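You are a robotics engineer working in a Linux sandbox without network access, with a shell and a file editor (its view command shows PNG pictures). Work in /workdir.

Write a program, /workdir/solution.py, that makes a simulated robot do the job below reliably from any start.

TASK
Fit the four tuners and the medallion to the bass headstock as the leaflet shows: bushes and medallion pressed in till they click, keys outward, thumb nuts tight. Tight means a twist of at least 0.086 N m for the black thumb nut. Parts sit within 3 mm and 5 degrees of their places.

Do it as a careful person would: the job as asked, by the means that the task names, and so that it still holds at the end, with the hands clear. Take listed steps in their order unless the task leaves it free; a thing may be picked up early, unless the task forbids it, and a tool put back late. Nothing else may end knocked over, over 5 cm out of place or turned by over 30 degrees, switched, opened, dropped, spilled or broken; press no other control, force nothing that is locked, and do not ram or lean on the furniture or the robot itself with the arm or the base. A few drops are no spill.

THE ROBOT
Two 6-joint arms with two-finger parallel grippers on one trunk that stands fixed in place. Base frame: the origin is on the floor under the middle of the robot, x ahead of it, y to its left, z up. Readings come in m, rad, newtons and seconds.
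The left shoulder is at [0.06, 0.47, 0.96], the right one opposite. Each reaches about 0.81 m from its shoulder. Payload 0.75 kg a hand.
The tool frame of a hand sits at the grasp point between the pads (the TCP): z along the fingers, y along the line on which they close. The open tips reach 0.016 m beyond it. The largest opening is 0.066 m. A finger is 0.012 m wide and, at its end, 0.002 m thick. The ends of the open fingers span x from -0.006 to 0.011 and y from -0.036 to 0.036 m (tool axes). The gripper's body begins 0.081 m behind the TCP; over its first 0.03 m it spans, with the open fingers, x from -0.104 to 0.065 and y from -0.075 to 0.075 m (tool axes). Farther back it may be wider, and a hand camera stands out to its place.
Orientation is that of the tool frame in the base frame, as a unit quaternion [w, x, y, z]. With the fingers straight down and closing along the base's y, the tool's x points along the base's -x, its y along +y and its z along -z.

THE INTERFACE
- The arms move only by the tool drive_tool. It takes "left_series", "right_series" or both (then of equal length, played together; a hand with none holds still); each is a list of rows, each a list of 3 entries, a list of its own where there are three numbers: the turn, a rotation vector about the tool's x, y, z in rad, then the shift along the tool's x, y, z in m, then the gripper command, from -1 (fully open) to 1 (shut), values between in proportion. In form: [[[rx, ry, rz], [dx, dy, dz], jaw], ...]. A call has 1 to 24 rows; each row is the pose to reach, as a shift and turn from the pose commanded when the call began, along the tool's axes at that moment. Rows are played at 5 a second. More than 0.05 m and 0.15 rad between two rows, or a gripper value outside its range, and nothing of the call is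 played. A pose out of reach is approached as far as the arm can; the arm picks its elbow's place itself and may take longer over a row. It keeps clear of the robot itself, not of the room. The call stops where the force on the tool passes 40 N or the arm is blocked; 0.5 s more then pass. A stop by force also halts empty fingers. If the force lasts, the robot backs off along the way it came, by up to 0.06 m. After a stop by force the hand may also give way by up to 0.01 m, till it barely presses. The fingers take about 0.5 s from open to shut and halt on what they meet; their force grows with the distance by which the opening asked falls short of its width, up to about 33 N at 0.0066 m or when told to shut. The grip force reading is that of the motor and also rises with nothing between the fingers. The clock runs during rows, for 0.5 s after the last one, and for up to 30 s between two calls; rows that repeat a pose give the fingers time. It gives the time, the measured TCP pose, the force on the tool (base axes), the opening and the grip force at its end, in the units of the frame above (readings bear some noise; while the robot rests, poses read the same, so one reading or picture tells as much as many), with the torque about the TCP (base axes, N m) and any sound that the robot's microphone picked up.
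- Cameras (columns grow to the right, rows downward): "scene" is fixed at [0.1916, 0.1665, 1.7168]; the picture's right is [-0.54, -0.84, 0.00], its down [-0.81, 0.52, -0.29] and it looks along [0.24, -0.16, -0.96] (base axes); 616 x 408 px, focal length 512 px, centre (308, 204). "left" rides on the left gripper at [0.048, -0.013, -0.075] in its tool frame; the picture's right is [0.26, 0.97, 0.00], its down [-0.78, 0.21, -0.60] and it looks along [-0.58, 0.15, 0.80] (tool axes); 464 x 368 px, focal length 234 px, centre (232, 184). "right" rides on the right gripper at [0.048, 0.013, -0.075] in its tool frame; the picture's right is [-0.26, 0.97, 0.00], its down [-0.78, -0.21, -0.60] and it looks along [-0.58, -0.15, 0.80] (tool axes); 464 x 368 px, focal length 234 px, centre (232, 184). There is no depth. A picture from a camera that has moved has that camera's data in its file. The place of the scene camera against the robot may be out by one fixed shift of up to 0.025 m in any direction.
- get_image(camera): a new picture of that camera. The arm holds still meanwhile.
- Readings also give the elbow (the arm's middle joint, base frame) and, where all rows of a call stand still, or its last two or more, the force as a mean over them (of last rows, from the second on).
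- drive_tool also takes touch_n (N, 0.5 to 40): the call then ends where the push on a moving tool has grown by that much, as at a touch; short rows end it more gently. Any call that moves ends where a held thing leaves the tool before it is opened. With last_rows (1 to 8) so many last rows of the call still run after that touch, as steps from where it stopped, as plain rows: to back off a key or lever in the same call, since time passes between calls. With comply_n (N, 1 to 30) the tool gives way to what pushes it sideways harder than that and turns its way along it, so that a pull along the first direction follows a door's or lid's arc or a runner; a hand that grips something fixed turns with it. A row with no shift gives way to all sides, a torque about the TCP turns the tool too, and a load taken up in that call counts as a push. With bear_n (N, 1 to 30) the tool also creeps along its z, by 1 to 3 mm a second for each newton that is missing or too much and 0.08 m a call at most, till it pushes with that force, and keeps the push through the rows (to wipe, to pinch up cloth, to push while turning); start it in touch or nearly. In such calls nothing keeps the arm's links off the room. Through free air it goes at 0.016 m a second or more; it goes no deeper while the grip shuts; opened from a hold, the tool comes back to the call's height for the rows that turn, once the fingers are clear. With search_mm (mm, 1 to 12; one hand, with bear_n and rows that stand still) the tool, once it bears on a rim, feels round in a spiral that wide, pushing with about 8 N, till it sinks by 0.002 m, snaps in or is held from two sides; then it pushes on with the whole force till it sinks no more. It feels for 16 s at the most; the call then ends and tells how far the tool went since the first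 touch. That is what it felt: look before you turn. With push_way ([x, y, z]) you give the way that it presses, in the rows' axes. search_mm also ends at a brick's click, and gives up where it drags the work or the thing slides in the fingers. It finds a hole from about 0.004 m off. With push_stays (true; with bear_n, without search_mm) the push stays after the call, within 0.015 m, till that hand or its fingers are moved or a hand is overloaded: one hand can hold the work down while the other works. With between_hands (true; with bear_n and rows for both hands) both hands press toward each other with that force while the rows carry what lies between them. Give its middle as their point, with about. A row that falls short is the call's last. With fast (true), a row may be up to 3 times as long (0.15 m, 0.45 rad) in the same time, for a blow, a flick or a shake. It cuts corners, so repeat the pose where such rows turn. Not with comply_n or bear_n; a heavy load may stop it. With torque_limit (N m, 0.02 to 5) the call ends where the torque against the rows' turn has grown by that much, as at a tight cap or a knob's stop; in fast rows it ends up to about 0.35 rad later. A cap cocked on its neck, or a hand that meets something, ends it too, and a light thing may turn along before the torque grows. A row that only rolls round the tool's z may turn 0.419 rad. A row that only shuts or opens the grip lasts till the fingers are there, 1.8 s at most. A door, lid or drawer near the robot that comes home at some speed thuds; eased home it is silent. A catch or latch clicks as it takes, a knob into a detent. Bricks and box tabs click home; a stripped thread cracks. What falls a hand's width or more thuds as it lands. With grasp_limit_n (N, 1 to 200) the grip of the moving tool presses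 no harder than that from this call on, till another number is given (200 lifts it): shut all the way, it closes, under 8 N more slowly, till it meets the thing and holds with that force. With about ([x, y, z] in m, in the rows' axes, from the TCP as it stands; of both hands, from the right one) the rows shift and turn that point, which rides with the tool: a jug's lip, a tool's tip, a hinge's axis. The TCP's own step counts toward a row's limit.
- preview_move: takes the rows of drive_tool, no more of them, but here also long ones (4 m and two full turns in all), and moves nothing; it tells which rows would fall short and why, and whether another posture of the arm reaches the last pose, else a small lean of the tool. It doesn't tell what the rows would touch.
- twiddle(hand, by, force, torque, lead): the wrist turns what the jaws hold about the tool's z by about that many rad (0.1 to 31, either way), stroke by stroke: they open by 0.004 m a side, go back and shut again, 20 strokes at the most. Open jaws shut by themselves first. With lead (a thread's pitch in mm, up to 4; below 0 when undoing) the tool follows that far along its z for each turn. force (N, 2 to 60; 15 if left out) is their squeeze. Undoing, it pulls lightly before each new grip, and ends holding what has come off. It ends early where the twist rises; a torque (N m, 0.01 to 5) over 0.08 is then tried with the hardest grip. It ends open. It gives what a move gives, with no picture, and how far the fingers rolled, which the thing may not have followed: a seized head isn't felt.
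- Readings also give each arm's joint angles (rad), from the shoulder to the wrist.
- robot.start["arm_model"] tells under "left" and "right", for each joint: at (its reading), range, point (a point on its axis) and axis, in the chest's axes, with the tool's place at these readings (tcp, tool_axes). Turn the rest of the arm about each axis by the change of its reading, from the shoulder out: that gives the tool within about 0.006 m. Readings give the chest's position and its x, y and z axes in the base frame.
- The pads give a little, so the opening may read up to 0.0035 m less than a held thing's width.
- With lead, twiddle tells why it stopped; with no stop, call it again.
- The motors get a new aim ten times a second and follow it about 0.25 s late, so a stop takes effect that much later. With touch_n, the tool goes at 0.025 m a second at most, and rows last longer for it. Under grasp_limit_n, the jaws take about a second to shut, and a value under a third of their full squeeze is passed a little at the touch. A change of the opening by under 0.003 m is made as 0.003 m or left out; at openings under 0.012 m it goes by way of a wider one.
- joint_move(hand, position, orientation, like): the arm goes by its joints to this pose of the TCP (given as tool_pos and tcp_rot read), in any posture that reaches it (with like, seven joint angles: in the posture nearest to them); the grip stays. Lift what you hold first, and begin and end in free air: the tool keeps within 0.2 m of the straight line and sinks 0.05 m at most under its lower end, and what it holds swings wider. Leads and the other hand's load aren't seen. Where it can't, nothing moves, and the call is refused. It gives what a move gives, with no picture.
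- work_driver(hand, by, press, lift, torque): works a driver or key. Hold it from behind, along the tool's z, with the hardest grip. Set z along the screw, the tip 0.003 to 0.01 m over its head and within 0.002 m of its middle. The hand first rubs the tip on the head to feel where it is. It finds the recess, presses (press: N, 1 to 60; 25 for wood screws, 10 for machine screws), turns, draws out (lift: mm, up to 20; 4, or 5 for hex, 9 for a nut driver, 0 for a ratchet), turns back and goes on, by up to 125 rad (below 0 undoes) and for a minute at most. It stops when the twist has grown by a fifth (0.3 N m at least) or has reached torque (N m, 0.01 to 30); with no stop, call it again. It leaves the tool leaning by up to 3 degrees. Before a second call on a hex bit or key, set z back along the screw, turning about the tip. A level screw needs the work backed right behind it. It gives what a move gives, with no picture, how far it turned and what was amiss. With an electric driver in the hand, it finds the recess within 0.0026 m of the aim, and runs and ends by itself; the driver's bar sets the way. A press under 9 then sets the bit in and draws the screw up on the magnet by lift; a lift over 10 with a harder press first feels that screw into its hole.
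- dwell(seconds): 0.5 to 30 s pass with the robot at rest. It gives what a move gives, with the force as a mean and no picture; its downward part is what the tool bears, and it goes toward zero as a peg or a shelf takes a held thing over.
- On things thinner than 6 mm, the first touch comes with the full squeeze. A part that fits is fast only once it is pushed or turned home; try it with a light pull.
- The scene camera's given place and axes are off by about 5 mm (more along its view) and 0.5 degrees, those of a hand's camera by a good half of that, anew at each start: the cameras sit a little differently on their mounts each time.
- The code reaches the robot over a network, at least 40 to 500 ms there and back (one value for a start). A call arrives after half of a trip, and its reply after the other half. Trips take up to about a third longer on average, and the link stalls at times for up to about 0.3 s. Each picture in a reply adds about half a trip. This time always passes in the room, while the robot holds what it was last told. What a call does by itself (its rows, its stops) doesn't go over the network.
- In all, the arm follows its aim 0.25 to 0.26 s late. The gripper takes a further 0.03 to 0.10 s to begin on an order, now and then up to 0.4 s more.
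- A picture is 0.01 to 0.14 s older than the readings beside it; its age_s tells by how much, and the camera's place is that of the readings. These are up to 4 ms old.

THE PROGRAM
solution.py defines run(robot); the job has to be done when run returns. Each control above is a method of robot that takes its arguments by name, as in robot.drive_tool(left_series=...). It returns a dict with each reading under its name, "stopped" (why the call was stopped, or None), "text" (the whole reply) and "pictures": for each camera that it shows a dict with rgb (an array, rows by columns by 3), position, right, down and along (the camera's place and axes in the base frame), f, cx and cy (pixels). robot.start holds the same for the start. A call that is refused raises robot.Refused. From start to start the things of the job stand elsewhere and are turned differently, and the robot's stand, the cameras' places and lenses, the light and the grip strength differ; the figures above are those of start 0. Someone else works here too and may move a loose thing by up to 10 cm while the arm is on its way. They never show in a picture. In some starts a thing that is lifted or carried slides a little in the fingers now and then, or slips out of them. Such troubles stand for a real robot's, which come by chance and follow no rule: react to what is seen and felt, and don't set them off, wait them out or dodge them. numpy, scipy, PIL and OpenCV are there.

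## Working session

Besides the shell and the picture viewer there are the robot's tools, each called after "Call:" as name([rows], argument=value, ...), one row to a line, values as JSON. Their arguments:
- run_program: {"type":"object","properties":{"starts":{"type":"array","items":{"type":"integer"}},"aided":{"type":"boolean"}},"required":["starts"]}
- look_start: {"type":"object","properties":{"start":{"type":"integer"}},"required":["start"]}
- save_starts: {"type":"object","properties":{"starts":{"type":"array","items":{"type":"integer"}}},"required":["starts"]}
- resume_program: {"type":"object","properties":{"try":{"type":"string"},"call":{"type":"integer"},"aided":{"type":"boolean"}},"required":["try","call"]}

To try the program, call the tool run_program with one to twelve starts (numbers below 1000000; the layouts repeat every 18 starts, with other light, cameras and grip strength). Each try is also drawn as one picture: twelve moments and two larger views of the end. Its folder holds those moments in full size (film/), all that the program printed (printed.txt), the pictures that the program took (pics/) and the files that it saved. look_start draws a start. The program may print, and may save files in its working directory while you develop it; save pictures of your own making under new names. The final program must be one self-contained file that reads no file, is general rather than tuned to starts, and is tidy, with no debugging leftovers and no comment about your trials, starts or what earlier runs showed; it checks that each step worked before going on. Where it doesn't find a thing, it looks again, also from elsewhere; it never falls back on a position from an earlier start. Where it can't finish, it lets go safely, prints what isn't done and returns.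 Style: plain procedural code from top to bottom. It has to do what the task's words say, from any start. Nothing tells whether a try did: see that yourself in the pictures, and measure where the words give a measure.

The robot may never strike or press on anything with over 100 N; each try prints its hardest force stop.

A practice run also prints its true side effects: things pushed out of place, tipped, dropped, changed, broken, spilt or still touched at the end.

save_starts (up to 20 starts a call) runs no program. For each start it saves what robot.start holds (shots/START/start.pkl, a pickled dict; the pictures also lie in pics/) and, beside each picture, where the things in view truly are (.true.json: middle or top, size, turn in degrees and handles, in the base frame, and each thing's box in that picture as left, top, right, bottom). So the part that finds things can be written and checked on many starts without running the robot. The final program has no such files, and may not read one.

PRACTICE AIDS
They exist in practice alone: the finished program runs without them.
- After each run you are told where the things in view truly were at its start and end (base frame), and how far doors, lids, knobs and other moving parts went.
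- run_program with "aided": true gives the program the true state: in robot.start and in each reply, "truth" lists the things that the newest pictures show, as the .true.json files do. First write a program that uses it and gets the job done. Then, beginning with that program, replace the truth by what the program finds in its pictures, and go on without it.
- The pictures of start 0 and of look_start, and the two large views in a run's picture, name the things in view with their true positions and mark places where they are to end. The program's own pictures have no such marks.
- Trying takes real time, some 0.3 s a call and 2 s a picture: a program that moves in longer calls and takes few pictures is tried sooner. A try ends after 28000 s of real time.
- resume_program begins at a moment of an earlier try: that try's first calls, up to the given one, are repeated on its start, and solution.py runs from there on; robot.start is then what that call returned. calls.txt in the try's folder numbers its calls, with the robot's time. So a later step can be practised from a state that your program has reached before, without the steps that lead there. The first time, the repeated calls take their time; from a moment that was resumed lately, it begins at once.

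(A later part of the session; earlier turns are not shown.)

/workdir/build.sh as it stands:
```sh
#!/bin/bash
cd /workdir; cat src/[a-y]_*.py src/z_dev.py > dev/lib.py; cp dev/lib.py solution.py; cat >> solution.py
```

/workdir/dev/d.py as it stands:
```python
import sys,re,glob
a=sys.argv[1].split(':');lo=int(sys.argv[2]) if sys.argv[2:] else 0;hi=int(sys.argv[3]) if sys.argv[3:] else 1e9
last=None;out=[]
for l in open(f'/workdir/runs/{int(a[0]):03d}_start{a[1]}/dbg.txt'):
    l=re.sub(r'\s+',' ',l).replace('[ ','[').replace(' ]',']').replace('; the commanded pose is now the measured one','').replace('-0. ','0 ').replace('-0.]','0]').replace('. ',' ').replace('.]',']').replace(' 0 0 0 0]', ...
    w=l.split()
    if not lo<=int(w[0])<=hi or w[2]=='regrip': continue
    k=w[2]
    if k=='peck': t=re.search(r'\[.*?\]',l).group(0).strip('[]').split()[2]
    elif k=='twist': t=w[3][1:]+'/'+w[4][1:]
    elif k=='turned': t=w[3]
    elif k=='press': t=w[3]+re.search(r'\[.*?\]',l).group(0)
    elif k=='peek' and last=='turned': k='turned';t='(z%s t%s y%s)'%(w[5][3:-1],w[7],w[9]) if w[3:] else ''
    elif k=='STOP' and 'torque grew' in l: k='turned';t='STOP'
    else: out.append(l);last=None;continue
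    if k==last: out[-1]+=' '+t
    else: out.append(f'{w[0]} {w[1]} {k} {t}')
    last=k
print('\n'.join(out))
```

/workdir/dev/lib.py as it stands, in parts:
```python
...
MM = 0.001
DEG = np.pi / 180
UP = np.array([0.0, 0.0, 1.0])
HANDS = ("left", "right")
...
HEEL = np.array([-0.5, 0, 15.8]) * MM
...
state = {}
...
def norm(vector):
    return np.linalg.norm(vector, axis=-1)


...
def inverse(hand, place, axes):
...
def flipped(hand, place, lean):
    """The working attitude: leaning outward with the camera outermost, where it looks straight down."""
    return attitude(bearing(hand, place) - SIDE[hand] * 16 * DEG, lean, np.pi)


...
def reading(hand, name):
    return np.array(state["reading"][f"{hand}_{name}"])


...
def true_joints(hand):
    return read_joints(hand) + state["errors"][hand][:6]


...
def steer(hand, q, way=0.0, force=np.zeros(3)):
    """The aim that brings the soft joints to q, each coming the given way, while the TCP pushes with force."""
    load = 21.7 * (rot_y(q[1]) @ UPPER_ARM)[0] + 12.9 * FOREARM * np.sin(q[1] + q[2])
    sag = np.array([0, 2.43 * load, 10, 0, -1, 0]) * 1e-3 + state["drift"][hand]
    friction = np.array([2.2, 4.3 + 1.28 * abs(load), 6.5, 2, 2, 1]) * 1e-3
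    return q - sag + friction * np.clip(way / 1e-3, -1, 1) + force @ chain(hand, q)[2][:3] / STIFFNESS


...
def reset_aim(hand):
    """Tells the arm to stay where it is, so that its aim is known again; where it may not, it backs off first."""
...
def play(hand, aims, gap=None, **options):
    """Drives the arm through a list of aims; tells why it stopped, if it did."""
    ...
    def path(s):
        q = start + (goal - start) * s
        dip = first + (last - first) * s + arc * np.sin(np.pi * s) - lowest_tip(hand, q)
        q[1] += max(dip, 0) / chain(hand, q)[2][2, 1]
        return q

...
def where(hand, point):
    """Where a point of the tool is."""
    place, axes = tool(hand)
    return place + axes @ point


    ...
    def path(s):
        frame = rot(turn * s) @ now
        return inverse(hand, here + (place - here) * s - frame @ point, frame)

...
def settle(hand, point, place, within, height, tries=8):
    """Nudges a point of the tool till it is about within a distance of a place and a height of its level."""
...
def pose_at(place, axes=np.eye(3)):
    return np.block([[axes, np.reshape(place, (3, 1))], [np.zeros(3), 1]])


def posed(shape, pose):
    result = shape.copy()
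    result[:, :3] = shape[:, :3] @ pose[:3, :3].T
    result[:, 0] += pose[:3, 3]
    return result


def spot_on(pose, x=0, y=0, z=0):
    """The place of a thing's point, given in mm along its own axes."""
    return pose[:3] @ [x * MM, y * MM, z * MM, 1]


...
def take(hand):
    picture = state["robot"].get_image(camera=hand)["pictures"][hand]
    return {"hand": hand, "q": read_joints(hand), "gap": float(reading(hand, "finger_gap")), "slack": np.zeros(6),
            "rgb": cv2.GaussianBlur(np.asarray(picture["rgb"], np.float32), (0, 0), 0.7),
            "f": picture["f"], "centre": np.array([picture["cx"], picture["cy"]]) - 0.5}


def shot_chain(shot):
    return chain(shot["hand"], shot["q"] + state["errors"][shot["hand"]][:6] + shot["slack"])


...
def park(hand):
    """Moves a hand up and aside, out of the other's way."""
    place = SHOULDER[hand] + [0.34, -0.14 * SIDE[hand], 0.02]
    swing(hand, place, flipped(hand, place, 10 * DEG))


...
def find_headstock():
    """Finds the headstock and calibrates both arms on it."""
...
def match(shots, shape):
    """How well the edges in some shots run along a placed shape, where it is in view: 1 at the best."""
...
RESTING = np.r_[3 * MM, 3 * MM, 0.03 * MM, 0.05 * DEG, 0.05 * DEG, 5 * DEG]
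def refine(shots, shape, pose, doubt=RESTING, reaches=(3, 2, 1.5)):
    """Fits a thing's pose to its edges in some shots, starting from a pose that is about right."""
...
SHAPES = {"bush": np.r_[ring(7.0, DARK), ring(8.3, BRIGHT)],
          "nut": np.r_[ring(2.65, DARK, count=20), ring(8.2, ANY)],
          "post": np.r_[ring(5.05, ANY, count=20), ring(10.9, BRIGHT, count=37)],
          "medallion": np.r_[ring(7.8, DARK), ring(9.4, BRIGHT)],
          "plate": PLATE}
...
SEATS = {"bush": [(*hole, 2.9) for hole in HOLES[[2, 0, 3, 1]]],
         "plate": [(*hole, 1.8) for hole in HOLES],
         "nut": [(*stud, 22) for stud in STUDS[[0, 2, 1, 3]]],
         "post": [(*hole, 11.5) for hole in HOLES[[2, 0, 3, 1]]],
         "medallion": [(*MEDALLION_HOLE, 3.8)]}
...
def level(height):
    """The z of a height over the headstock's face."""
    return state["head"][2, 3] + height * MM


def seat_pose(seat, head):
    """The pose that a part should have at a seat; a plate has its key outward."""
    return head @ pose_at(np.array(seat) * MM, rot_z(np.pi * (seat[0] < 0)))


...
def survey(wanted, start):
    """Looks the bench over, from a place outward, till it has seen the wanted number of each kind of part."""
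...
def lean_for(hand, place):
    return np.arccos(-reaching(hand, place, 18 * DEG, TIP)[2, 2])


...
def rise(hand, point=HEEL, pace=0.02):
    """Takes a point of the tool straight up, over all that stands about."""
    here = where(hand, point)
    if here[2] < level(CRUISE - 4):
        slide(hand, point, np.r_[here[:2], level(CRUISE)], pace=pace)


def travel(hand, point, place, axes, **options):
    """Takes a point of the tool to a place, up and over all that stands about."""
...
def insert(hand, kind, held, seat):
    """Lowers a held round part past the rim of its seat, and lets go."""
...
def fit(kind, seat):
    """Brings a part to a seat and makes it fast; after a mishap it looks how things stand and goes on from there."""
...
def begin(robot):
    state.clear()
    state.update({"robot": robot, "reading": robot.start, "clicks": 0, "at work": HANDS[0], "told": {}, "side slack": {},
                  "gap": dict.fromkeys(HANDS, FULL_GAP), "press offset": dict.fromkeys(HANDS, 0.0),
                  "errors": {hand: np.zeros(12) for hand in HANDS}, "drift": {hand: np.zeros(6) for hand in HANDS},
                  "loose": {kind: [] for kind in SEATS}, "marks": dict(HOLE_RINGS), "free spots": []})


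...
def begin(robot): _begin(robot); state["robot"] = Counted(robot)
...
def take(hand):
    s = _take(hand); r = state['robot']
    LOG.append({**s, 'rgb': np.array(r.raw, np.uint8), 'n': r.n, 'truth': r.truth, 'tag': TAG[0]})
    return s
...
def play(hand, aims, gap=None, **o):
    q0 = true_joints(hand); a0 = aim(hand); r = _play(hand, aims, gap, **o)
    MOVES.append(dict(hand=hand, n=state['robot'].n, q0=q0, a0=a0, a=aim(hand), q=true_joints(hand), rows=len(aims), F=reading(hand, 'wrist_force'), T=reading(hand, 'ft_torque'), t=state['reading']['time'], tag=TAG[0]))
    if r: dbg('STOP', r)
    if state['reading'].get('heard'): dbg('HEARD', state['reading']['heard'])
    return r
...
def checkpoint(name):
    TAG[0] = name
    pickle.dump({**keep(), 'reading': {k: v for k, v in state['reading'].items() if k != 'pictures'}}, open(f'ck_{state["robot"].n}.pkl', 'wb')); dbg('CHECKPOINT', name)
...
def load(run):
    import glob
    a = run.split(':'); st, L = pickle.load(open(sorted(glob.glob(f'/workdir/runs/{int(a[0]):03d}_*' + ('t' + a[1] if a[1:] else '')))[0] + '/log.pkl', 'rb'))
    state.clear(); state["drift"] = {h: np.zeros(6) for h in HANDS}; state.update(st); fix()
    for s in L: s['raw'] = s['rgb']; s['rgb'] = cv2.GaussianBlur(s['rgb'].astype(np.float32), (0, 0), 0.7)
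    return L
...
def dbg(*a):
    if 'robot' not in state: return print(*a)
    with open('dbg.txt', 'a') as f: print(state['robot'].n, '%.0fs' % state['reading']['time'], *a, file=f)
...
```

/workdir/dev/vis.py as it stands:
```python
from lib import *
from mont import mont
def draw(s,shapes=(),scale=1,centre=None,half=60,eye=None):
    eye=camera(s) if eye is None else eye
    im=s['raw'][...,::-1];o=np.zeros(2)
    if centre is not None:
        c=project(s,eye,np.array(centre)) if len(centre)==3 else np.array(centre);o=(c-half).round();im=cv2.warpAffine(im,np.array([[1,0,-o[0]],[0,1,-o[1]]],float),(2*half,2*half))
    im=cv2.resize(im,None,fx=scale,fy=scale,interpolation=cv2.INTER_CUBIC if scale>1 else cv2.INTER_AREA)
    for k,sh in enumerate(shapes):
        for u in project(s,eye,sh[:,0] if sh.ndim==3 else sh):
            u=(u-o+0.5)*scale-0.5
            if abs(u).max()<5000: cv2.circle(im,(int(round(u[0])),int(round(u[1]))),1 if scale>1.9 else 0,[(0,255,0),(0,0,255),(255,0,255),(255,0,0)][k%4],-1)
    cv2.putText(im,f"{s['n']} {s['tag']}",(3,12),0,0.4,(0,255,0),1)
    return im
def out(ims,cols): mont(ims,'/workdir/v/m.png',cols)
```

View /workdir/v/m.png

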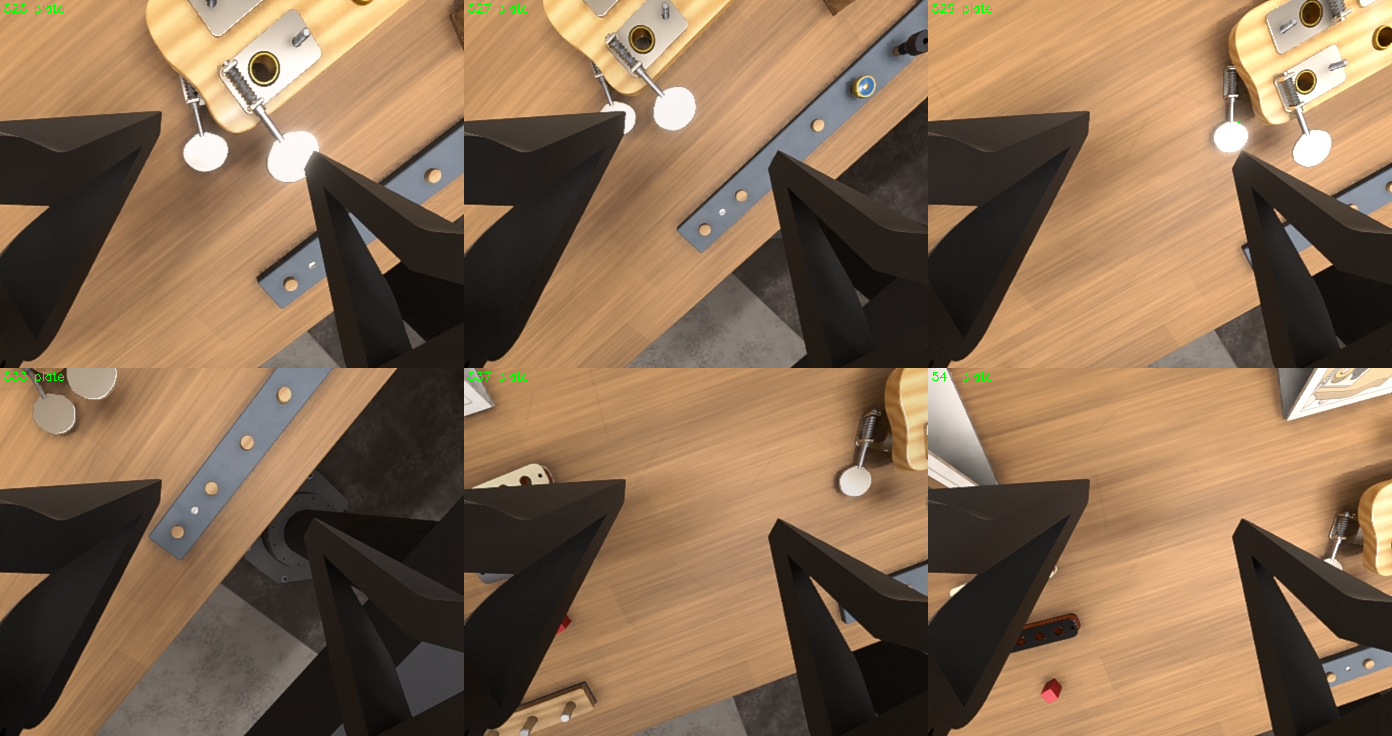

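```bash
cd /workdir && cat > dev/u2.py <<'E'
import sys,glob; sys.path.insert(0,'dev')
from vis import *
L=load('46:23')
seen=[]
for s in L:
    for t in s['truth'] or []:
        if t['name']=='tuner plate' and s['n']<420 and (t['centre'],t['yaw']) not in seen and t['centre'][2]<0.75:
            seen.append((t['centre'],t['yaw'])); print(s['n'],t['centre'],t['yaw'])
E
python dev/u2.py; python dev/d.py 46:23 53 130 | cut -c1-200; python dev/d.py 46:23 405 416 | cut -c1-200; ls shots
```

```text
6 [0.449, 0.16, 0.746] -105.0
6 [0.372, 0.328, 0.746] -75.0
6 [0.568, 0.216, 0.746] -83.0
6 [0.503, 0.332, 0.746] -78.0
107 [0.509, 0.14, 0.746] -116.0
375 [0.374, 0.328, 0.746] -89.0
53 106s SIDE [-0.6 -1 -0.1 -0.1 0.2 0] 0.9297346905027362
53 106s SIDE [-0.8 0.5 0.3 0 0.3 0] 0.9306213163090173
53 106s CAL [4.9 -12.3 -0.4 0 0 -1] [0.18 0.14 0.11 0.11 0.09 0.12 0.13 0.18 0.19 0.12 0.13 0.11 0.09 0.1 0.2 0.21 0.18] [0.18 0.33 -0.64 -3.67 -2.53 -6.46] [-0.26 0.2 0.14 -3.25 1.52 1.71]
53 106s CHECKPOINT survey
79 184s SURVEY {'bush': [[-173, -32], [-172, 66], [-172, 16], [-171, 116]], 'plate': [[-60, 90], [-137, 271], [59, 156], [-6, 275]], 'nut': [[-174, -183], [-173, -133], [-173, -232], [-173, -283], [1,
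79 184s CHECKPOINT bush
86 196s sight3 [-0.5 -0.3 -1.8 0 0 0] 0.94
86 196s FETCH bush left lean 18
90 202s sight1 [-0.3 0.5] 0.88
91 204s at [-0.2 0 0.5] F [0 0 -2] gap 0.034
93 206s hold [-0.5 -0.5] 0.76 tilt 0.0 gap 0.0163 [0.361, 0.18, 0.757] tilt 0 yaw -91.0
94 210s held [0.4 -0.7 69.8] F [0 1 -2] gap 0.0163
97 214s hold [0 0] 0.83 tilt 0.0 gap 0.0163 [0.512, 0.108, 0.796] tilt 0 yaw -86.0
97 214s head [0.1 0.4 0.1 0 0 0]
98 216s peck 1.5 -1.9 -2.5 -6.2
102 221s hold [-0.1 0] 0.78 tilt 0.4 gap 0.0163 [0.512, 0.108, 0.786] tilt 0 yaw -86.0
102 221s askew 0.7
111 232s head [0.2 0.4 0 0 0 0.1]
111 232s sight3 [-0.5 0.4 0.2 0 0 0] 0.78
111 232s placed 0.78 [0.512, 0.108, 0.781] tilt 0 yaw -86.0
113 234s head [0 0.1 0 0 0 0.1]
116 240s over [0.1 0.1 2.2] F [8 0 -2] gap 0.0129
117 242s press 1[-1.2 0 0] 6[-1.3 0.1 -0.4] 12[-1.5 0.3 -0.8]
120 247s HEARD snap
120 247s press 18[-1.5 0 -2.1]
123 252s STOP stopped in row 3 (left hand): the held thing left the tool
126 254s peek [0.512, 0.108, 0.78] tilt 0 yaw -79.0
126 254s CHECKPOINT bush
406 700s head [0.1 0.3 -0.3 0 0 -0.1]
406 700s sight3 [-0.2 0.3 0.1 0 0 0.3] 0.83
406 700s placed 0.83 [0.578, 0.018, 0.79] tilt 0 yaw 90.0
406 700s CHECKPOINT plate
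413 713s sight3 [-10.2 7.1 0.2 0 0 26.9] 0.06
413 713s GONE plate [0.48 0.14 0.74]
0
1
10
11
12
13
14
15
16
17
2
3
4
5
6
7
8
9
```

```bash
cd /workdir && cat > dev/u3.py <<'E'
import sys,glob,json; sys.path.insert(0,'dev')
from lib import *
LAY={}
for k in range(18):
    P=[]
    for f in glob.glob(f'shots/{k}/**/*.true.json',recursive=True):
        d=json.load(open(f)); d=d if isinstance(d,list) else d.get('things',d)
        for t in d:
            if t['name']=='tuner plate' and (t['centre'][:2]+[t['yaw']]) not in P: P.append(t['centre'][:2]+[t['yaw']])
    LAY[k]=P; print(k,P)
pickle.dump(LAY,open('dev/lay.pkl','wb'))
for d in sorted(glob.glob('runs/0[34][0-9]_start*')):
    k=int(d.split('start')[1])
    try: st,L=pickle.load(open(d+'/log.pkl','rb'))
    except Exception: continue
    if int(d[5:8]) not in (37,39,46): continue
    seen=[np.array(p[:2]) for p in LAY[k%18]]
    for s in L:
        for t in s['truth'] or []:
            if t['name']=='tuner plate' and t['centre'][2]<0.748 and all(norm(t['centre'][:2]-o)>0.02 for o in seen):
                print(d,s['n'],s['tag'],t['centre'],t['yaw']); seen.append(np.array(t['centre'][:2]))
E
python dev/u3.py
```

```text
0 [[0.455, 0.162, -78.0], [0.424, 0.283, -104.0], [0.574, 0.18, -75.0], [0.565, 0.317, -90.0]]
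1 [[0.461, 0.142, -88.0], [0.433, 0.295, -68.0], [0.568, 0.176, -80.0], [0.571, 0.329, -76.0]]
2 [[0.46, 0.117, -120.0], [0.453, 0.282, -59.0], [0.574, 0.203, -89.0], [0.614, 0.334, -62.0]]
3 [[0.456, 0.178, -79.0], [0.464, 0.287, -81.0], [0.58, 0.207, -89.0], [0.685, 0.312, -72.0]]
4 [[0.46, 0.17, -61.0], [0.473, 0.305, -94.0], [0.576, 0.202, -76.0], [0.614, 0.349, -57.0]]
5 [[0.449, 0.16, -105.0], [0.372, 0.328, -75.0], [0.568, 0.216, -83.0], [0.503, 0.332, -78.0]]
6 [[0.462, 0.142, -95.0], [0.449, 0.309, -96.0], [0.578, 0.178, -77.0], [0.561, 0.315, -62.0]]
7 [[0.465, 0.181, -120.0], [0.446, 0.326, -121.0], [0.573, 0.22, -92.0], [0.607, 0.351, -84.0]]
8 [[0.454, 0.121, -86.0], [0.47, 0.325, -85.0], [0.569, 0.184, -78.0], [0.58, 0.338, -94.0]]
9 [[0.446, 0.147, -73.0], [0.445, 0.299, -90.0], [0.558, 0.193, -93.0], [0.581, 0.335, -101.0]]
10 [[0.452, 0.125, -86.0], [0.443, 0.311, -107.0], [0.557, 0.202, -80.0], [0.583, 0.346, -77.0]]
11 [[0.465, 0.171, -104.0], [0.407, 0.273, -95.0], [0.576, 0.194, -84.0], [0.569, 0.319, -63.0]]
12 [[0.451, 0.163, -77.0], [0.407, 0.343, -111.0], [0.553, 0.22, -89.0], [0.67, 0.317, -89.0]]
13 [[0.47, 0.202, -87.0], [0.452, 0.328, -127.0], [0.571, 0.21, -89.0], [0.697, 0.293, -102.0]]
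14 [[0.461, 0.171, -117.0], [0.409, 0.295, -127.0], [0.59, 0.203, -87.0], [0.697, 0.299, -47.0]]
15 [[0.445, 0.088, -90.0], [0.428, 0.304, -120.0], [0.512, 0.196, -84.0], [0.56, 0.351, -87.0]]
16 [[0.45, 0.182, -67.0], [0.414, 0.327, -74.0], [0.579, 0.196, -77.0], [0.579, 0.319, -84.0]]
17 [[0.469, 0.22, -76.0], [0.468, 0.348, -73.0], [0.581, 0.215, -95.0], [0.704, 0.24, -69.0]]
runs/039_start1 155 bush [0.442, 0.049, 0.746] -77.0
runs/039_start11 101 bush [0.425, 0.336, 0.746] -102.0
runs/039_start12 387 plate [0.375, 0.413, 0.746] -105.0
runs/039_start13 483 plate [0.507, 0.174, 0.746] -76.0
runs/039_start3 127 bush [0.444, 0.119, 0.746] -68.0
runs/046_start18 377 plate [0.427, 0.158, 0.746] -77.0
runs/046_start23 107 bush [0.509, 0.14, 0.746] -116.0
```

```bash
cd /workdir && cat dev/pr.py dev/pk.py; for s in 17 18 20 22 23 24 25 26; do echo "== $s"; python dev/d.py 46:$s 79 330 | grep -E " over | press " | cut -d' ' -f3- | sed 's/over //; s/F \[[^]]*\]//; s/press //' | tr '\n' ' ' | sed 's/ \[/\n[/g'; echo; done
```

```text
import sys,re,glob,numpy as np
for d in sorted(sum([glob.glob(f'/workdir/runs/{int(a):03d}_*') for a in sys.argv[1:]],[])):
    o=[];kind=''
    for l in open(d+'/dbg.txt'):
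        w=l.split()
        if w[2]=='CHECKPOINT': kind=w[3]; o.append('|') if kind in('bush','medallion') else 0
        if w[2]=='over': o.append(''); g=float(w[-1])*1e3; fl=''
        if w[2]=='HEARD': fl='*'
        if w[2]=='STOP': fl='!'
        if w[2]=='press': v=re.search(r'\[(.*?)\]',l).group(1).split(); o[-1]='g%.0f %s%s(%s)'%(g,w[3],fl,','.join(v))
    print(d[-2:],' '.join(o)[:420])
import sys,re,glob,numpy as np
R={}
for d in sorted(sum([glob.glob(f'/workdir/runs/{int(a):03d}_*') for a in sys.argv[1:]],[])):
    cur=[]
    for l in open(d+'/dbg.txt'):
        w=l.split()
        if w[2]=='peck': cur.append(-float(re.search(r'\[(.*?)\]',l).group(1).split()[2])); continue
        if cur and w[2]!='HEARD': R.setdefault(kind,[]).append((cur[-1],len(cur))); cur=[]
        if w[2]=='CHECKPOINT': kind=w[3]
for k,v in R.items():
    v=sorted(v); print(k,len(v),'pecks med/max',np.median([n for _,n in v]),max(n for _,n in v),' '.join('%.1f/%d'%x for x in v[:22]))
== 17
[-0.1 0.2 1.1]  gap 0.0133 1[-0.5 0 -0.2] 6[-0.9 0.3 -0.8] 12[-0.7 0.6 -1.9]
[0 0.1 2]  gap 0.013 1[-0.2 -0.1 -0.1] 6[0.1 0 -0.5] 12[-0.6 0.2 -1.7]
[-0.4 0 1.9]  gap 0.0126 1[-0.7 0 0.3] 6[-0.8 0.1 -0.3] 12[-0.8 0.2 -1.7]
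[-0.3 0 1.2]  gap 0.0133 1[-0.1 0 0.4] 6[-1.2 0.2 -0.5] 12[-0.9 -0.1 -1.4] 
== 18
[0.1 -0.4 1.5]  gap 0.0125 1[-0.2 0.3 0.7] 6[-0.1 0.2 0.1] 12[-0.2 0.2 -0.8] 18[-1.6 -1.8 -3.5]
[-0.1 0.3 2]  gap 0.0127 1[-0.3 0.4 0.5] 6[-0.4 0.6 -0.5] 12[-0.4 0.7 -0.8] 18[-0.4 0.9 -1.2] 22[-0.4 1 -1.4]
[-0.2 0.2 1.2]  gap 0.0127 1[0 0 0.6] 6[0 0.2 0.2] 12[-0.3 0.2 -1.2]
[-0.1 0.2 1.3]  gap 0.0131 1[0.1 0.3 1.1] 6[-0.3 -0.1 0.6] 12[0 0.1 -0.4]
[0 -0.3 1.9]  gap 0.0127 1[-0.1 0 1.3] 6[-0.3 0.1 0.2] 12[-0.2 -0.1 -0.5] 
== 20
[-0.2 -0.2 1.2]  gap 0.0129 1[-0.2 -0.3 0.4] 6[-0.9 0.3 -0.4] 12[-0.8 0.1 -1.3]
[0.1 0 1.3]  gap 0.0133 1[-0.1 -0.1 0.6] 6[-0.9 0.5 -0.8] 12[-3.1 -2.6 -3.7]
[-0.3 0.3 2.1]  gap 0.0121 1[-0.6 0.1 0.4] 6[-0.7 0.2 0] 12[-1.2 0.1 -1]
[0 -0.3 1.4]  gap 0.0128 1[-0.1 -0.1 0.3] 6[0 0.1 0] 12[-0.5 0.2 -1.1] 
== 22
[0.2 -0.1 1.8]  gap 0.013 1[-0.3 -0.2 0.8] 6[-0.3 -0.2 0.5] 12[-0.2 -0.2 -0.6]
[-0.3 -0.3 1.7]  gap 0.0126 1[-1.2 -0.3 0.8] 6[-1.1 -0.2 0.3] 12[-1.5 -0.3 -0.8]
[0.1 -0.2 1.7]  gap 0.0132 1[0 -0.3 1] 6[0 -0.2 -0.1]
[-0.2 0 1.6]  gap 0.0132 1[0.2 0.2 1.4] 6[-0.2 0 0.9] 12[-0.2 -0.5 0] 
== 23
[0.1 0.1 2.2]  gap 0.0129 1[-1.2 0 0] 6[-1.3 0.1 -0.4] 12[-1.5 0.3 -0.8] 18[-1.5 0 -2.1]
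[-0.1 0 1.4]  gap 0.0126 1[-0.4 -0.2 0.2] 6[-0.8 0.1 -0.2] 12[-1 0.3 -1.3]
[0.1 0.1 1.9]  gap 0.0129 1[0 -0.1 1.6] 6[-0.4 0.2 -0.3] 12[-0.6 0.3 -1.5]
[-0.1 0.2 1.7]  gap 0.0133 1[-0.9 0.1 0.5] 6[-1.9 0.3 -0.4] 12[-1.8 0.4 -1.3] 18[-2.1 0.5 -1.2] 22[-2.4 0.5 -1.1]
[-0.1 0.3 0.9]  gap 0.0122 1[-0.1 0.2 0.5] 6[-0.2 0.4 0.4] 12[-0.7 0.6 0.2] 18[-0.8 0.5 -0.8] 
== 24
[-0.2 0 1.2]  gap 0.0129 1[-1.1 0.2 0.2] 6[-2 0.3 -1.1] 12[-2.2 0.7 -1.3] 18[-2.8 0.8 -2.1] 22[-2.9 0.9 -2.2]
[0.4 0 2.6]  gap 0.012 1[-0.2 -0.3 0.7] 6[-0.7 0.1 0] 12[-0.9 0.3 -1.2]
[0.4 -0.2 2]  gap 0.0124 1[-0.3 -0.2 0.4] 6[-0.7 -0.2 -0.1] 12[-2.8 -3 -3.3]
[-0.3 -0.1 1]  gap 0.0129 1[-0.5 0.1 0.5] 6[-0.5 0.3 0.3] 12[-0.7 0.6 -0.8]
[-0.1 -0.2 1]  gap 0.0129 1[-0.7 -0.1 0.1] 6[-0.6 0.6 -0.7] 12[-1.1 0.3 -1.3] 
== 25
[0 -0.2 1.5]  gap 0.0126 1[-0.6 0.1 -0.1] 6[-1.8 0.1 -1.6] 12[-2 0.1 -2] 18[-2.4 -0.2 -3.1] 22[-4.5 -3.2 -4.7]
[-0.2 -0.1 1.9]  gap 0.0121 1[-0.4 0.1 1.5] 6[-1.5 -0.2 -1.1] 12[-2.5 -0.2 -2] 18[-1.8 -7 -4.5]
[0 -0.3 1.8]  gap 0.013 1[-0.1 -0.3 0.9] 6[-1.1 0 -0.9] 12[-1.6 -0.1 -2.4]
[0.4 0.1 1.6]  gap 0.0133 1[0.4 -0.4 0.8] 6[-0.3 -0.3 -1.1] 12[-0.2 0.1 -2.1]
[-0.1 0.3 1.7]  gap 0.013 1[-0.4 0.2 0] 
== 26
[-0.1 0 1.7]  gap 0.0129 1[-1 0.7 -0.7] 6[-1.7 0.6 -1.7] 12[-1.5 0.5 -2.4] 18[-1.6 0.5 -3]
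[0.3 0.2 0.8]  gap 0.0132 1[-0.3 0.5 -0.8] 6[-0.5 0.4 -1.5] 12[-0.6 0.8 -2.7]
[-0.4 -0.1 1.4]  gap 0.0129 1[-0.6 -0.4 -0.5] 6[-0.6 -0.2 -1.1] 12[-0.4 -0.2 -2.3]
[-0.3 -0.1 1]  gap 0.0132 1[-0.7 0.4 -0.3] 6[-0.7 0.6 -1.6] 12[-0.9 0.6 -1.7] 18[-1 0.7 -2] 22[-1 0.8 -2.2]
[-0.2 -0.3 0.7]  gap 0.0129 1[-0.4 0.1 0.2] 6[-0.7 0.4 -0.6] 12[-0.6 0.3 -2.1] 
```

```bash
cd /workdir && cat > dev/x.py <<'E'

def seen_off(hand, seat, tag):
    shot = take(hand)
    marks = np.concatenate([s for p, s in state["marks"].items() if p != seat[:2]] + [posed(SHAPES['bush'], seat_pose(seat, np.eye(4)))])
    H = refine([shot], marks, state["head"], np.repeat([3*MM, 0.7*DEG], 3), (7,4,3,2,1.5))
    p = where(hand, HEEL); A = flipped(hand, p, 0) * [1, -1, -1]
    dbg('SEEN', tag, ((p - spot_on(H, *seat)) @ A * 1e3).round(1), 'read', ((p - state['ref']) @ A * 1e3).round(1), 'gap', reading(hand, 'finger_gap'), 'F', (reading(hand, 'wrist_force') @ A).round().astype(int))

def press(hand, top, gap, forces, offset=0.0):
    seat = min(SEATS['bush'], key=lambda s: norm(spot_on(state['head'], *s) - top)); state['ref'] = top - UP * MM
    axes, clicks = flipped(hand, top, lean_for(hand, top)), state["clicks"]
    top = top + axes[:, 1] * offset
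    travel(hand, HEEL, top + UP * 6 * MM, axes, gap=gap)
    settle(hand, HEEL, top + UP * 1.5 * MM, 0.35 * MM, 0.7 * MM, 12)
    seen_off(hand, seat, 'over')
    q, skid = true_joints(hand), 0.0
    for force in forces:
        stopped = play(hand, [steer(hand, q, np.eye(6)[1], -UP * force)] * 4)
        skid = (where(hand, HEEL) - top) @ axes[:, 1]
        seen_off(hand, seat, force)
        if stopped or state["clicks"] > clicks or abs(skid) > 2.2 * MM:
            break
    play(hand, [steer(hand, inverse(hand, top + UP * 7 * MM - axes @ HEEL, axes))] * 2)
    reset_aim(hand)
    rise(hand)
    return skid

def _run(robot):
    begin(robot)
    for hand in HANDS: reset_aim(hand)
    for hand in HANDS: park(hand)
    find_headstock()
    survey({'bush': 4}, np.array([0.36, 0.1, 0.75]))
    for seat in SEATS['bush']:
        checkpoint('bush'); fit('bush', seat)
        state["marks"][seat[:2]] = posed(SHAPES['bush'], seat_pose(seat, np.eye(4)))
E
./build.sh < dev/x.py
```

```text
(no output)
```

Call:
run_program(starts=[25,24,20,18], aided=true)

```text
start 25: the program ran to its end; ended at 496 s after 394 calls; force stops 0; side effects: none; picture: runs/047_start25/film.png
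truly, at the start (base frame, m): tuner plate middle [0.465, 0.181, 0.746], turned -120.0 degrees; geared string post middle [0.441, -0.069, 0.769], turned -90.0 degrees; tuner plate middle [0.447, 0.325, 0.746], turned -121.0 degrees; geared string post middle [0.441, -0.123, 0.769], turned -90.0 degrees; tuner plate middle [0.573, 0.219, 0.746], turned -92.0 degrees; geared string post middle [0.441, -0.177, 0.769], turned -90.0 degrees; tuner plate middle [0.607, 0.351, 0.746], turned -84.0 degrees; geared string post middle [0.441, -0.231, 0.769], turned -90.0 degrees; brass bush middle [0.352, 0.193, 0.757], turned -78.0 degrees; black thumb nut middle [0.361, -0.07, 0.766], turned -90.0 degrees; brass bush middle [0.368, 0.143, 0.757], turned -92.0 degrees; black thumb nut middle [0.361, -0.12, 0.766], turned -90.0 degrees; brass bush middle [0.361, 0.08, 0.757], turned -90.0 degrees; black thumb nut middle [0.361, -0.17, 0.766], turned -90.0 degrees; brass bush middle [0.361, 0.03, 0.757], turned -90.0 degrees; black thumb nut middle [0.361, -0.22, 0.766], turned -90.0 degrees
truly, at the end (base frame, m): tuner plate middle [0.465, 0.181, 0.746], turned -120.0 degrees; geared string post middle [0.441, -0.069, 0.769], turned -90.0 degrees; tuner plate middle [0.447, 0.325, 0.746], turned -121.0 degrees; geared string post middle [0.441, -0.177, 0.769], turned -90.0 degrees; geared string post middle [0.441, -0.231, 0.769], turned -90.0 degrees; brass bush middle [0.512, 0.108, 0.78], turned -61.0 degrees; black thumb nut middle [0.361, -0.07, 0.766], turned -90.0 degrees; black thumb nut middle [0.361, -0.12, 0.766], turned -90.0 degrees; brass bush middle [0.512, 0.038, 0.78], turned -83.0 degrees; black thumb nut middle [0.361, -0.17, 0.766], turned -90.0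 degrees; brass bush middle [0.554, 0.018, 0.78], turned -77.0 degrees; black thumb nut middle [0.361, -0.22, 0.766], turned -90.0 degrees; round blue medallion middle [0.361, -0.02, 0.757], turned -90.0 degrees; tuner leaflet middle [0.738, 0.046, 0.873], turned -87.0 degrees

start 24: the program ran to its end; ended at 430 s after 331 calls; force stops 1, the hardest at 40 N; side effects: none; picture: runs/047_start24/film.png
truly, at the start (base frame, m): tuner plate middle [0.462, 0.142, 0.746], turned -95.0 degrees; geared string post middle [0.441, -0.069, 0.769], turned -90.0 degrees; tuner plate middle [0.449, 0.309, 0.746], turned -96.0 degrees; geared string post middle [0.441, -0.123, 0.769], turned -90.0 degrees; tuner plate middle [0.578, 0.178, 0.746], turned -77.0 degrees; geared string post middle [0.441, -0.177, 0.769], turned -90.0 degrees; tuner plate middle [0.561, 0.315, 0.746], turned -62.0 degrees; geared string post middle [0.441, -0.231, 0.769], turned -90.0 degrees; brass bush middle [0.352, 0.163, 0.757], turned -88.0 degrees; black thumb nut middle [0.361, -0.07, 0.766], turned -90.0 degrees; brass bush middle [0.362, 0.129, 0.757], turned -84.0 degrees; black thumb nut middle [0.361, -0.12, 0.766], turned -90.0 degrees; brass bush middle [0.361, 0.08, 0.757], turned -90.0 degrees; black thumb nut middle [0.361, -0.17, 0.766], turned -90.0 degrees; brass bush middle [0.361, 0.03, 0.757], turned -90.0 degrees; black thumb nut middle [0.361, -0.22, 0.766], turned -90.0 degrees
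truly, at the end (base frame, m): tuner plate middle [0.462, 0.142, 0.746], turned -95.0 degrees; geared string post middle [0.441, -0.069, 0.769], turned -90.0 degrees; geared string post middle [0.441, -0.123, 0.769], turned -90.0 degrees; tuner plate middle [0.578, 0.178, 0.746], turned -77.0 degrees; geared string post middle [0.441, -0.177, 0.769], turned -90.0 degrees; geared string post middle [0.441, -0.231, 0.769], turned -90.0 degrees; brass bush middle [0.512, 0.108, 0.78], turned -81.0 degrees; black thumb nut middle [0.361, -0.07, 0.766], turned -90.0 degrees; black thumb nut middle [0.361, -0.12, 0.766], turned -90.0 degrees; brass bush middle [0.512, 0.038, 0.78], turned -83.0 degrees; black thumb nut middle [0.361, -0.17, 0.766], turned -90.0 degrees; brass bush middle [0.554, 0.018, 0.78], turned -74.0 degrees; black thumb nut middle [0.361, -0.22, 0.766], turned -90.0 degrees; round blue medallion middle [0.361, -0.02, 0.757], turned -90.0 degrees; tuner leaflet middle [0.748, 0.059, 0.873], turned -89.0 degrees

start 20: the program ran to its end; ended at 439 s after 286 calls; force stops 0; side effects: none; picture: runs/047_start20/film.png
truly, at the start (base frame, m): tuner plate middle [0.46, 0.117, 0.746], turned -120.0 degrees; geared string post middle [0.441, -0.069, 0.769], turned -90.0 degrees; tuner plate middle [0.453, 0.282, 0.746], turned -59.0 degrees; geared string post middle [0.441, -0.123, 0.769], turned -90.0 degrees; tuner plate middle [0.574, 0.203, 0.746], turned -89.0 degrees; geared string post middle [0.441, -0.177, 0.769], turned -90.0 degrees; tuner plate middle [0.614, 0.334, 0.746], turned -62.0 degrees; geared string post middle [0.441, -0.231, 0.769], turned -90.0 degrees; brass bush middle [0.361, 0.18,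 0.757], turned -90.0 degrees; black thumb nut middle [0.361, -0.07, 0.766], turned -90.0 degrees; brass bush middle [0.354, 0.115, 0.757], turned -93.0 degrees; black thumb nut middle [0.361, -0.12, 0.766], turned -90.0 degrees; brass bush middle [0.361, 0.08, 0.757], turned -90.0 degrees; black thumb nut middle [0.361, -0.17, 0.766], turned -90.0 degrees; brass bush middle [0.361, 0.03, 0.757], turned -90.0 degrees; black thumb nut middle [0.361, -0.22, 0.766], turned -90.0 degrees
truly, at the end (base frame, m): tuner plate middle [0.46, 0.117, 0.746], turned -120.0 degrees; geared string post middle [0.441, -0.069, 0.769], turned -90.0 degrees; tuner plate middle [0.453, 0.282, 0.746], turned -59.0 degrees; geared string post middle [0.441, -0.123, 0.769], turned -90.0 degrees; tuner plate middle [0.574, 0.203, 0.746], turned -89.0 degrees; geared string post middle [0.441, -0.177, 0.769], turned -90.0 degrees; tuner plate middle [0.614, 0.334, 0.746], turned -62.0 degrees; geared string post middle [0.441, -0.231, 0.769], turned -90.0 degrees; brass bush middle [0.512, 0.108, 0.78], turned -87.0 degrees; black thumb nut middle [0.361, -0.07, 0.766], turned -90.0 degrees; black thumb nut middle [0.361, -0.12, 0.766], turned -90.0 degrees; brass bush middle [0.512, 0.038, 0.78], turned -82.0 degrees; black thumb nut middle [0.361, -0.17, 0.766], turned -90.0 degrees; brass bush middle [0.554, 0.018, 0.78], turned -81.0 degrees; black thumb nut middle [0.361, -0.22, 0.766], turned -90.0 degrees; round blue medallion middle [0.361, -0.02, 0.757], turned -90.0 degrees

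start 18: the program ran to its end; ended at 368 s after 303 calls; force stops 0; side effects: none; picture: runs/047_start18/film.png
truly, at the start (base frame, m): tuner plate middle [0.455, 0.162, 0.746], turned -78.0 degrees; geared string post middle [0.441, -0.069, 0.769], turned -90.0 degrees; tuner plate middle [0.424, 0.283, 0.746], turned -104.0 degrees; geared string post middle [0.441, -0.123, 0.769], turned -90.0 degrees; tuner plate middle [0.573, 0.181, 0.746], turned -75.0 degrees; geared string post middle [0.441, -0.177, 0.769], turned -90.0 degrees; tuner plate middle [0.565, 0.317, 0.746], turned -90.0 degrees; geared string post middle [0.441, -0.231, 0.769], turned -90.0 degrees; brass bush middle [0.361, 0.18, 0.757], turned -90.0 degrees; black thumb nut middle [0.361, -0.07, 0.766], turned -90.0 degrees; brass bush middle [0.371, 0.114, 0.757], turned -92.0 degrees; black thumb nut middle [0.361, -0.12, 0.766], turned -90.0 degrees; brass bush middle [0.35, 0.067, 0.757], turned -94.0 degrees; black thumb nut middle [0.361, -0.17, 0.766], turned -90.0 degrees; brass bush middle [0.361, 0.03, 0.757], turned -90.0 degrees; black thumb nut middle [0.361, -0.22, 0.766], turned -90.0 degrees
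truly, at the end (base frame, m): tuner plate middle [0.455, 0.162, 0.746], turned -78.0 degrees; geared string post middle [0.441, -0.069, 0.769], turned -90.0 degrees; tuner plate middle [0.424, 0.283, 0.746], turned -104.0 degrees; geared string post middle [0.441, -0.177, 0.769], turned -90.0 degrees; geared string post middle [0.441, -0.231, 0.769], turned -90.0 degrees; brass bush middle [0.512, 0.108, 0.78], turned -85.0 degrees; black thumb nut middle [0.361, -0.07, 0.766], turned -90.0 degrees; black thumb nut middle [0.361, -0.12, 0.766], turned -90.0 degrees; brass bush middle [0.512, 0.038, 0.78], turned -83.0 degrees; black thumb nut middle [0.361, -0.17, 0.766], turned -90.0 degrees; brass bush middle [0.554, 0.018, 0.78], turned -76.0 degrees; black thumb nut middle [0.361, -0.22, 0.766], turned -90.0 degrees; round blue medallion middle [0.361, -0.02, 0.757], turned -90.0 degrees; tuner leaflet middle [0.738, 0.042, 0.873], turned -88.0 degrees
```

```bash
cd /workdir && cat > dev/seen.sh <<'E'
#!/bin/bash
r=$1; shift
for s in "$@"; do echo "== $s"; python dev/d.py $r:$s | grep -E " SEEN |HEARD|STOP|NOTE|MISHAP" | cut -d' ' -f1,3- | sed -E 's/^[0-9]+ SEEN ([0-9])/\1/; s/SEEN //; s/ F \[[^]]*\]//; s/ read /r/; s/^[0-9]+ HEARD snap/*/; /over/!s/ gap [0-9.]+//; s/^([0-9]+ over)/@\1/; s/stopped in.*hand\)://' | tr '\n' ' ' | tr '@' '\n'; echo; done
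E
chmod +x dev/seen.sh; dev/seen.sh 47 25 24 20 18
```

```text
== 25

99 over [-0.6 0.2 3]r[-0.1 0.1 2.5] gap 0.0133 1 [-0.5 -0.5 2.9]r[-0.2 -0.5 2.2] 6 [-1.8 -0.3 -0.3]r[-1.7 -0.3 -0.4] 12 [-2.4 -0.5 -1.6]r[-2.3 -0.3 -1.4] * 18 [-4 -0.3 -1.1]r[-3.7 -0.1 -2.4] 
159 over [-0.1 -1.2 3.7]r[0.2 -0.4 3.3] gap 0.0133 1 [0.6 -1.3 3.2]r[0.8 -0.5 2.5] 6 [-0.5 -1.2 0.1]r[-0.6 -0.5 -0.2] 12 [-1.7 -3.9 -2.8]r[-1.8 -2.9 -3.4] 
183 over [-1.8 0.1 3.7]r[-0.2 0.5 2.7] gap 0.0121 1 [-1.4 -0.2 2.4]r[0.2 0.4 2.1] 6 [-2.1 -0.4 0.2]r[-0.8 0 -0.1] 12 [-2.4 -0.1 -0.6]r[-1.4 0.6 -0.9] 18 [-3.3 -0.2 -1.1]r[-2.1 0.4 -1.4] 22 [-3.8 -0.8 -1.7]r[-2.7 -0.5 -2.2] 25 [-3.9 -0.8 -1.5]r[-2.8 -0.6 -2.3] 
217 over [-1.6 -0.5 3.6]r[-0.2 0 2.9] gap 0.0139 1 [-1.8 -0.9 1.6]r[-0.7 -0.1 1] 6 [-2.5 -0.8 -1.5]r[-2.5 -0.1 -2.1] 12 [-2.4 -5.2 -3.1]r[-2.3 -2.7 -3.8] 
241 over [0.6 0.9 2.3]r[0 0.8 1.8] gap 0.013 1 [-0.1 0.4 1]r[-0.6 0.2 0.5] 6 [-0.3 0.3 0.3]r[-1 0.2 -0.7] 12 [-0.4 0.4 -0.3]r[-0.9 0.3 -1.1] 18 [-0.2 0.4 -0.3]r[-1 0.3 -1.2] 22 [-0.3 0.5 -0.6]r[-1 0.1 -1.4] * 25 [-1 0.7 -0.3]r[-1.4 0.3 -1.6] 
301 over [0.1 1.7 0.4]r[0.1 1.2 1.9] gap 0.0131 1 [0 1.4 -0.3]r[0.2 0.9 0.5] 6 [-0.3 1.1 -2.6]r[-0.4 0.8 0] 12 [-0.4 1.2 -2.9]r[-0.5 0.8 -0.3] 18 [-0.4 1.3 -2.9]r[-0.5 0.8 -0.4] 22 [-0.6 1.6 -2.6]r[-0.5 0.8 -0.6] 
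331 over [0.1 1.2 -0.4]r[0 0.4 2.2] gap 0.0122 1 [0.1 0.9 -1.5]r[0 0.1 0.6] 6 [0 0.8 -2.1]r[-0.3 0.2 0] * 12 [-0.2 1.1 -2]r[-0.4 0.5 -0.9] 
384 over [0.5 0.5 2.2]r[0.1 0.5 1.8] gap 0.0133 1 [0.7 0.2 1.3]r[0.2 -0.1 1] 6 [0.7 0.2 0.6]r[-0.1 -0.1 0.5] * 12 [0.5 0 0.2]r[0.1 -0.3 -0.4] 
== 24

102 over [-0.2 0 3.3]r[-0.1 0.2 3.3] gap 0.0126 1 [-0.8 -0.2 1.3]r[-0.9 0.4 1.2] 6 [-0.9 0.2 -0.3]r[-1 0.6 0.4] * 12 [-1 -0.1 -1.4]r[-1.1 0.8 -0.2] 
155 over [0.2 -0.3 2.3]r[0.3 0.1 2.4] gap 0.0129 1 [0 -0.3 1.3]r[-0.3 0.2 1.5] 6 [-0.1 -0.5 1.1]r[-0.5 0.3 1.2] 12 [-0.3 -0.2 0.1]r[-0.9 0.5 0.5] * 18 [-0.3 -0.4 0.1]r[-0.8 0.6 0.1] 
210 over [-0.2 -0.2 0.9]r[-0.3 0.1 2.8] gap 0.0126 1 [-0.7 -0.2 -0.9]r[-0.8 0 1.1] 6 [-0.6 -0.2 -0.7]r[-0.9 0.4 0.3] * 12 [-0.9 -0.5 -0.7]r[-1 0.1 -0.5] 
317 over [0.6 -1.5 2.5]r[0.2 -0.3 2.7] gap 0.0129 1 [0 -1.3 1.4]r[-0.2 0.2 1.7] 6 [-0.4 -1.3 0.3]r[-0.7 0.4 0.4] 12 [-1.6 -1 -0.2]r[-1.4 0.4 -0.7] 326 STOP  the force on the tool passed its limit at 40 N (the readings are from after the stop) 18 [-0.4 -0.8 1.2]r[-0.6 0.6 0.7] 
== 20

103 over [0.3 0.1 1.8]r[0.4 0.2 2.6] gap 0.0129 1 [-0.1 -0.2 0.2]r[-0.1 -0.1 1.2] 6 [-0.4 0.1 -1.7]r[-0.5 0 0.8] * 12 [-0.4 -0.3 -0.6]r[-0.4 0.1 0.2] 
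155 over [0.4 -0.3 2.7]r[-0.1 0 2.5] gap 0.0131 1 [0.4 0 1.4]r[-0.1 0.1 1.1] 6 [0.3 0 0.7]r[-0.1 0.6 0.7] * 12 [0 0.1 -0.1]r[-0.5 0.8 0] 
213 over [-0.2 -0.4 0.3]r[-0.2 -0.4 1.6] gap 0.0126 1 [-0.1 -0.5 -1.5]r[-0.2 -0.4 1.3] 6 [0 -0.4 -1.7]r[-0.3 -0.3 0.7] * 12 [0.1 -0.4 -0.2]r[-0.2 -0.1 0] 
276 over [0.2 0.2 3]r[-0.1 0 2.8] gap 0.0128 1 [-0.2 -0.1 1.9]r[-0.4 0 1.6] 6 [-0.3 -0.2 1.3]r[-0.9 0.1 1.3] * 12 [-0.5 -0.1 0.6]r[-1.1 0.5 0.4] 
== 18

103 over [0 -0.4 3.2]r[0.1 0.1 2.8] gap 0.0125 1 [-0.7 -0.3 2]r[-0.4 0.1 1.6] 6 [-0.7 -0.4 1.4]r[-0.3 -0.1 1.1] 12 [-1.1 -0.2 -0.7]r[-0.8 0.1 0.1] * 18 [-1.2 -1.3 -0.3]r[-0.9 -0.8 -0.8] 
156 over [0.5 -0.6 2.5]r[0.1 -0.2 2.5] gap 0.0127 1 [-0.1 -0.3 1.7]r[0.2 0.1 1.2] 6 [-0.1 -0.4 0.8]r[-0.8 0 1.3] 12 [-0.1 -0.3 0.6]r[-0.8 0.1 1] 18 [-0.2 -0.3 0.6]r[-0.7 0 0.6] * 22 [-0.5 -0.5 -0.3]r[-0.5 -0.1 -0.3] 
211 over [0.8 -0.3 0.9]r[0.2 0.1 2.1] gap 0.0127 1 [1.1 -0.2 0.9]r[0.7 0.1 2] 6 [1.1 -0.3 0.7]r[0.6 0.2 1.6] * 12 [0.9 -0.2 0.3]r[0.9 0.2 0.5] 
263 over [-0.2 0 2.6]r[-0.1 0 2.6] gap 0.0133 1 [-0.1 0.2 2.4]r[0.3 0.3 2] 6 [-0.3 -0.2 0.7]r[-0.6 0.2 0.8] 12 [-0.3 -0.3 0.6]r[-0.8 0.2 0.6] 18 [-0.3 -0.3 0.4]r[-0.8 0.2 0.4] 22 [-0.3 -0.2 0.6]r[-0.7 0.4 0.4] 
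295 over [-0.4 0.4 3.6]r[-0.2 0.3 3.1] gap 0.0123 1 [-1.1 0.7 1.7]r[-0.9 0.3 0.9] * 6 [-1.1 1 1.1]r[-0.9 0.8 0.4] 
```

```bash
cd /workdir && cat > dev/u4.py <<'E'
import sys,re; sys.path.insert(0,'dev')
from vis import *
ims=[]
for st in (25,24,20,18):
    L=load(f'47:{st}')
    ns=[int(l.split()[0]) for l in open(f'runs/047_start{st}/dbg.txt') if 'SEEN over' in l]
    for s in L:
        if s['n'] in ns:
            p,A,_=shot_chain(s); p=p+A@HEEL
            seat=min(SEATS['bush'],key=lambda t:norm(spot_on(state['head'],*t)-p))
            pose=refine([s],SHAPES['bush'],pose_at(np.r_[p[:2],level(3.9)]),RESTING,(5,3,2,1.5))
            F=flipped(s['hand'],p,0)*[1,-1,-1]
            T=min([t for t in s['truth'] if 'bush' in t['name']],key=lambda t:norm(t['centre']-p))
            print(st,s['n'],((p-spot_on(pose))@F*1e3).round(1),round(match([s],posed(SHAPES['bush'],pose)),2),T['centre'],T['tilt'],'lean',round(np.arccos(-A[2,2])/DEG))
            if st==25: ims.append(draw(s,[posed(SHAPES['bush'],pose),p[None]],4,p,40))
out(ims,4)
E
python dev/u4.py
```

```text
25 99 [-0.9  0.6  1.5] 0.6 [0.512, 0.108, 0.781] 0 lean 18
25 159 [-0.2 -1.   2.2] 0.71 [0.554, 0.088, 0.781] 0 lean 18
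25 183 [-2.3  0.2  1.4] 0.8 [0.554, 0.088, 0.781] 0 lean 18
25 217 [-2.  -0.6  1.7] 0.78 [0.554, 0.087, 0.78] 0 lean 18
25 241 [0.4 0.9 0.7] 0.77 [0.554, 0.088, 0.781] 0 lean 18
25 301 [-0.1  1.2  0.8] 0.75 [0.512, 0.038, 0.781] 0 lean 18
25 331 [0.2 1.2 1.1] 0.74 [0.512, 0.038, 0.781] 0 lean 18
25 384 [0.6 0.2 0.7] 0.83 [0.554, 0.018, 0.781] 0 lean 30
24 102 [0.  0.  2.3] 0.74 [0.512, 0.108, 0.781] 0 lean 17
24 155 [-0.  -0.4  1.3] 0.69 [0.554, 0.088, 0.781] 0 lean 19
24 210 [-0.2 -0.3  1.7] 0.69 [0.512, 0.038, 0.781] 0 lean 18
24 317 [ 0.6 -1.6  1.7] 0.93 [0.554, 0.018, 0.781] 0 lean 31
20 103 [0.5 0.6 1.7] 0.7 [0.512, 0.108, 0.781] 0 lean 18
20 155 [ 0.3 -0.   1.5] 0.76 [0.554, 0.088, 0.781] 0 lean 18
20 213 [-0.2 -0.3  0.5] 0.69 [0.512, 0.038, 0.781] 0 lean 18
20 276 [0.2 0.2 1.8] 0.95 [0.554, 0.018, 0.781] 0 lean 31
18 103 [-0.2 -0.7  1.8] 0.73 [0.512, 0.108, 0.781] 0 lean 18
18 156 [ 0.5 -0.2  1.5] 0.73 [0.554, 0.088, 0.781] 0 lean 18
18 211 [ 0.8 -0.3  1.1] 0.74 [0.512, 0.038, 0.781] 0 lean 18
18 263 [-0.2 -0.1  1.6] 0.95 [0.554, 0.018, 0.781] 0 lean 28
18 295 [-0.4  0.2  2.1] 0.93 [0.554, 0.018, 0.78] 0 lean 28
```

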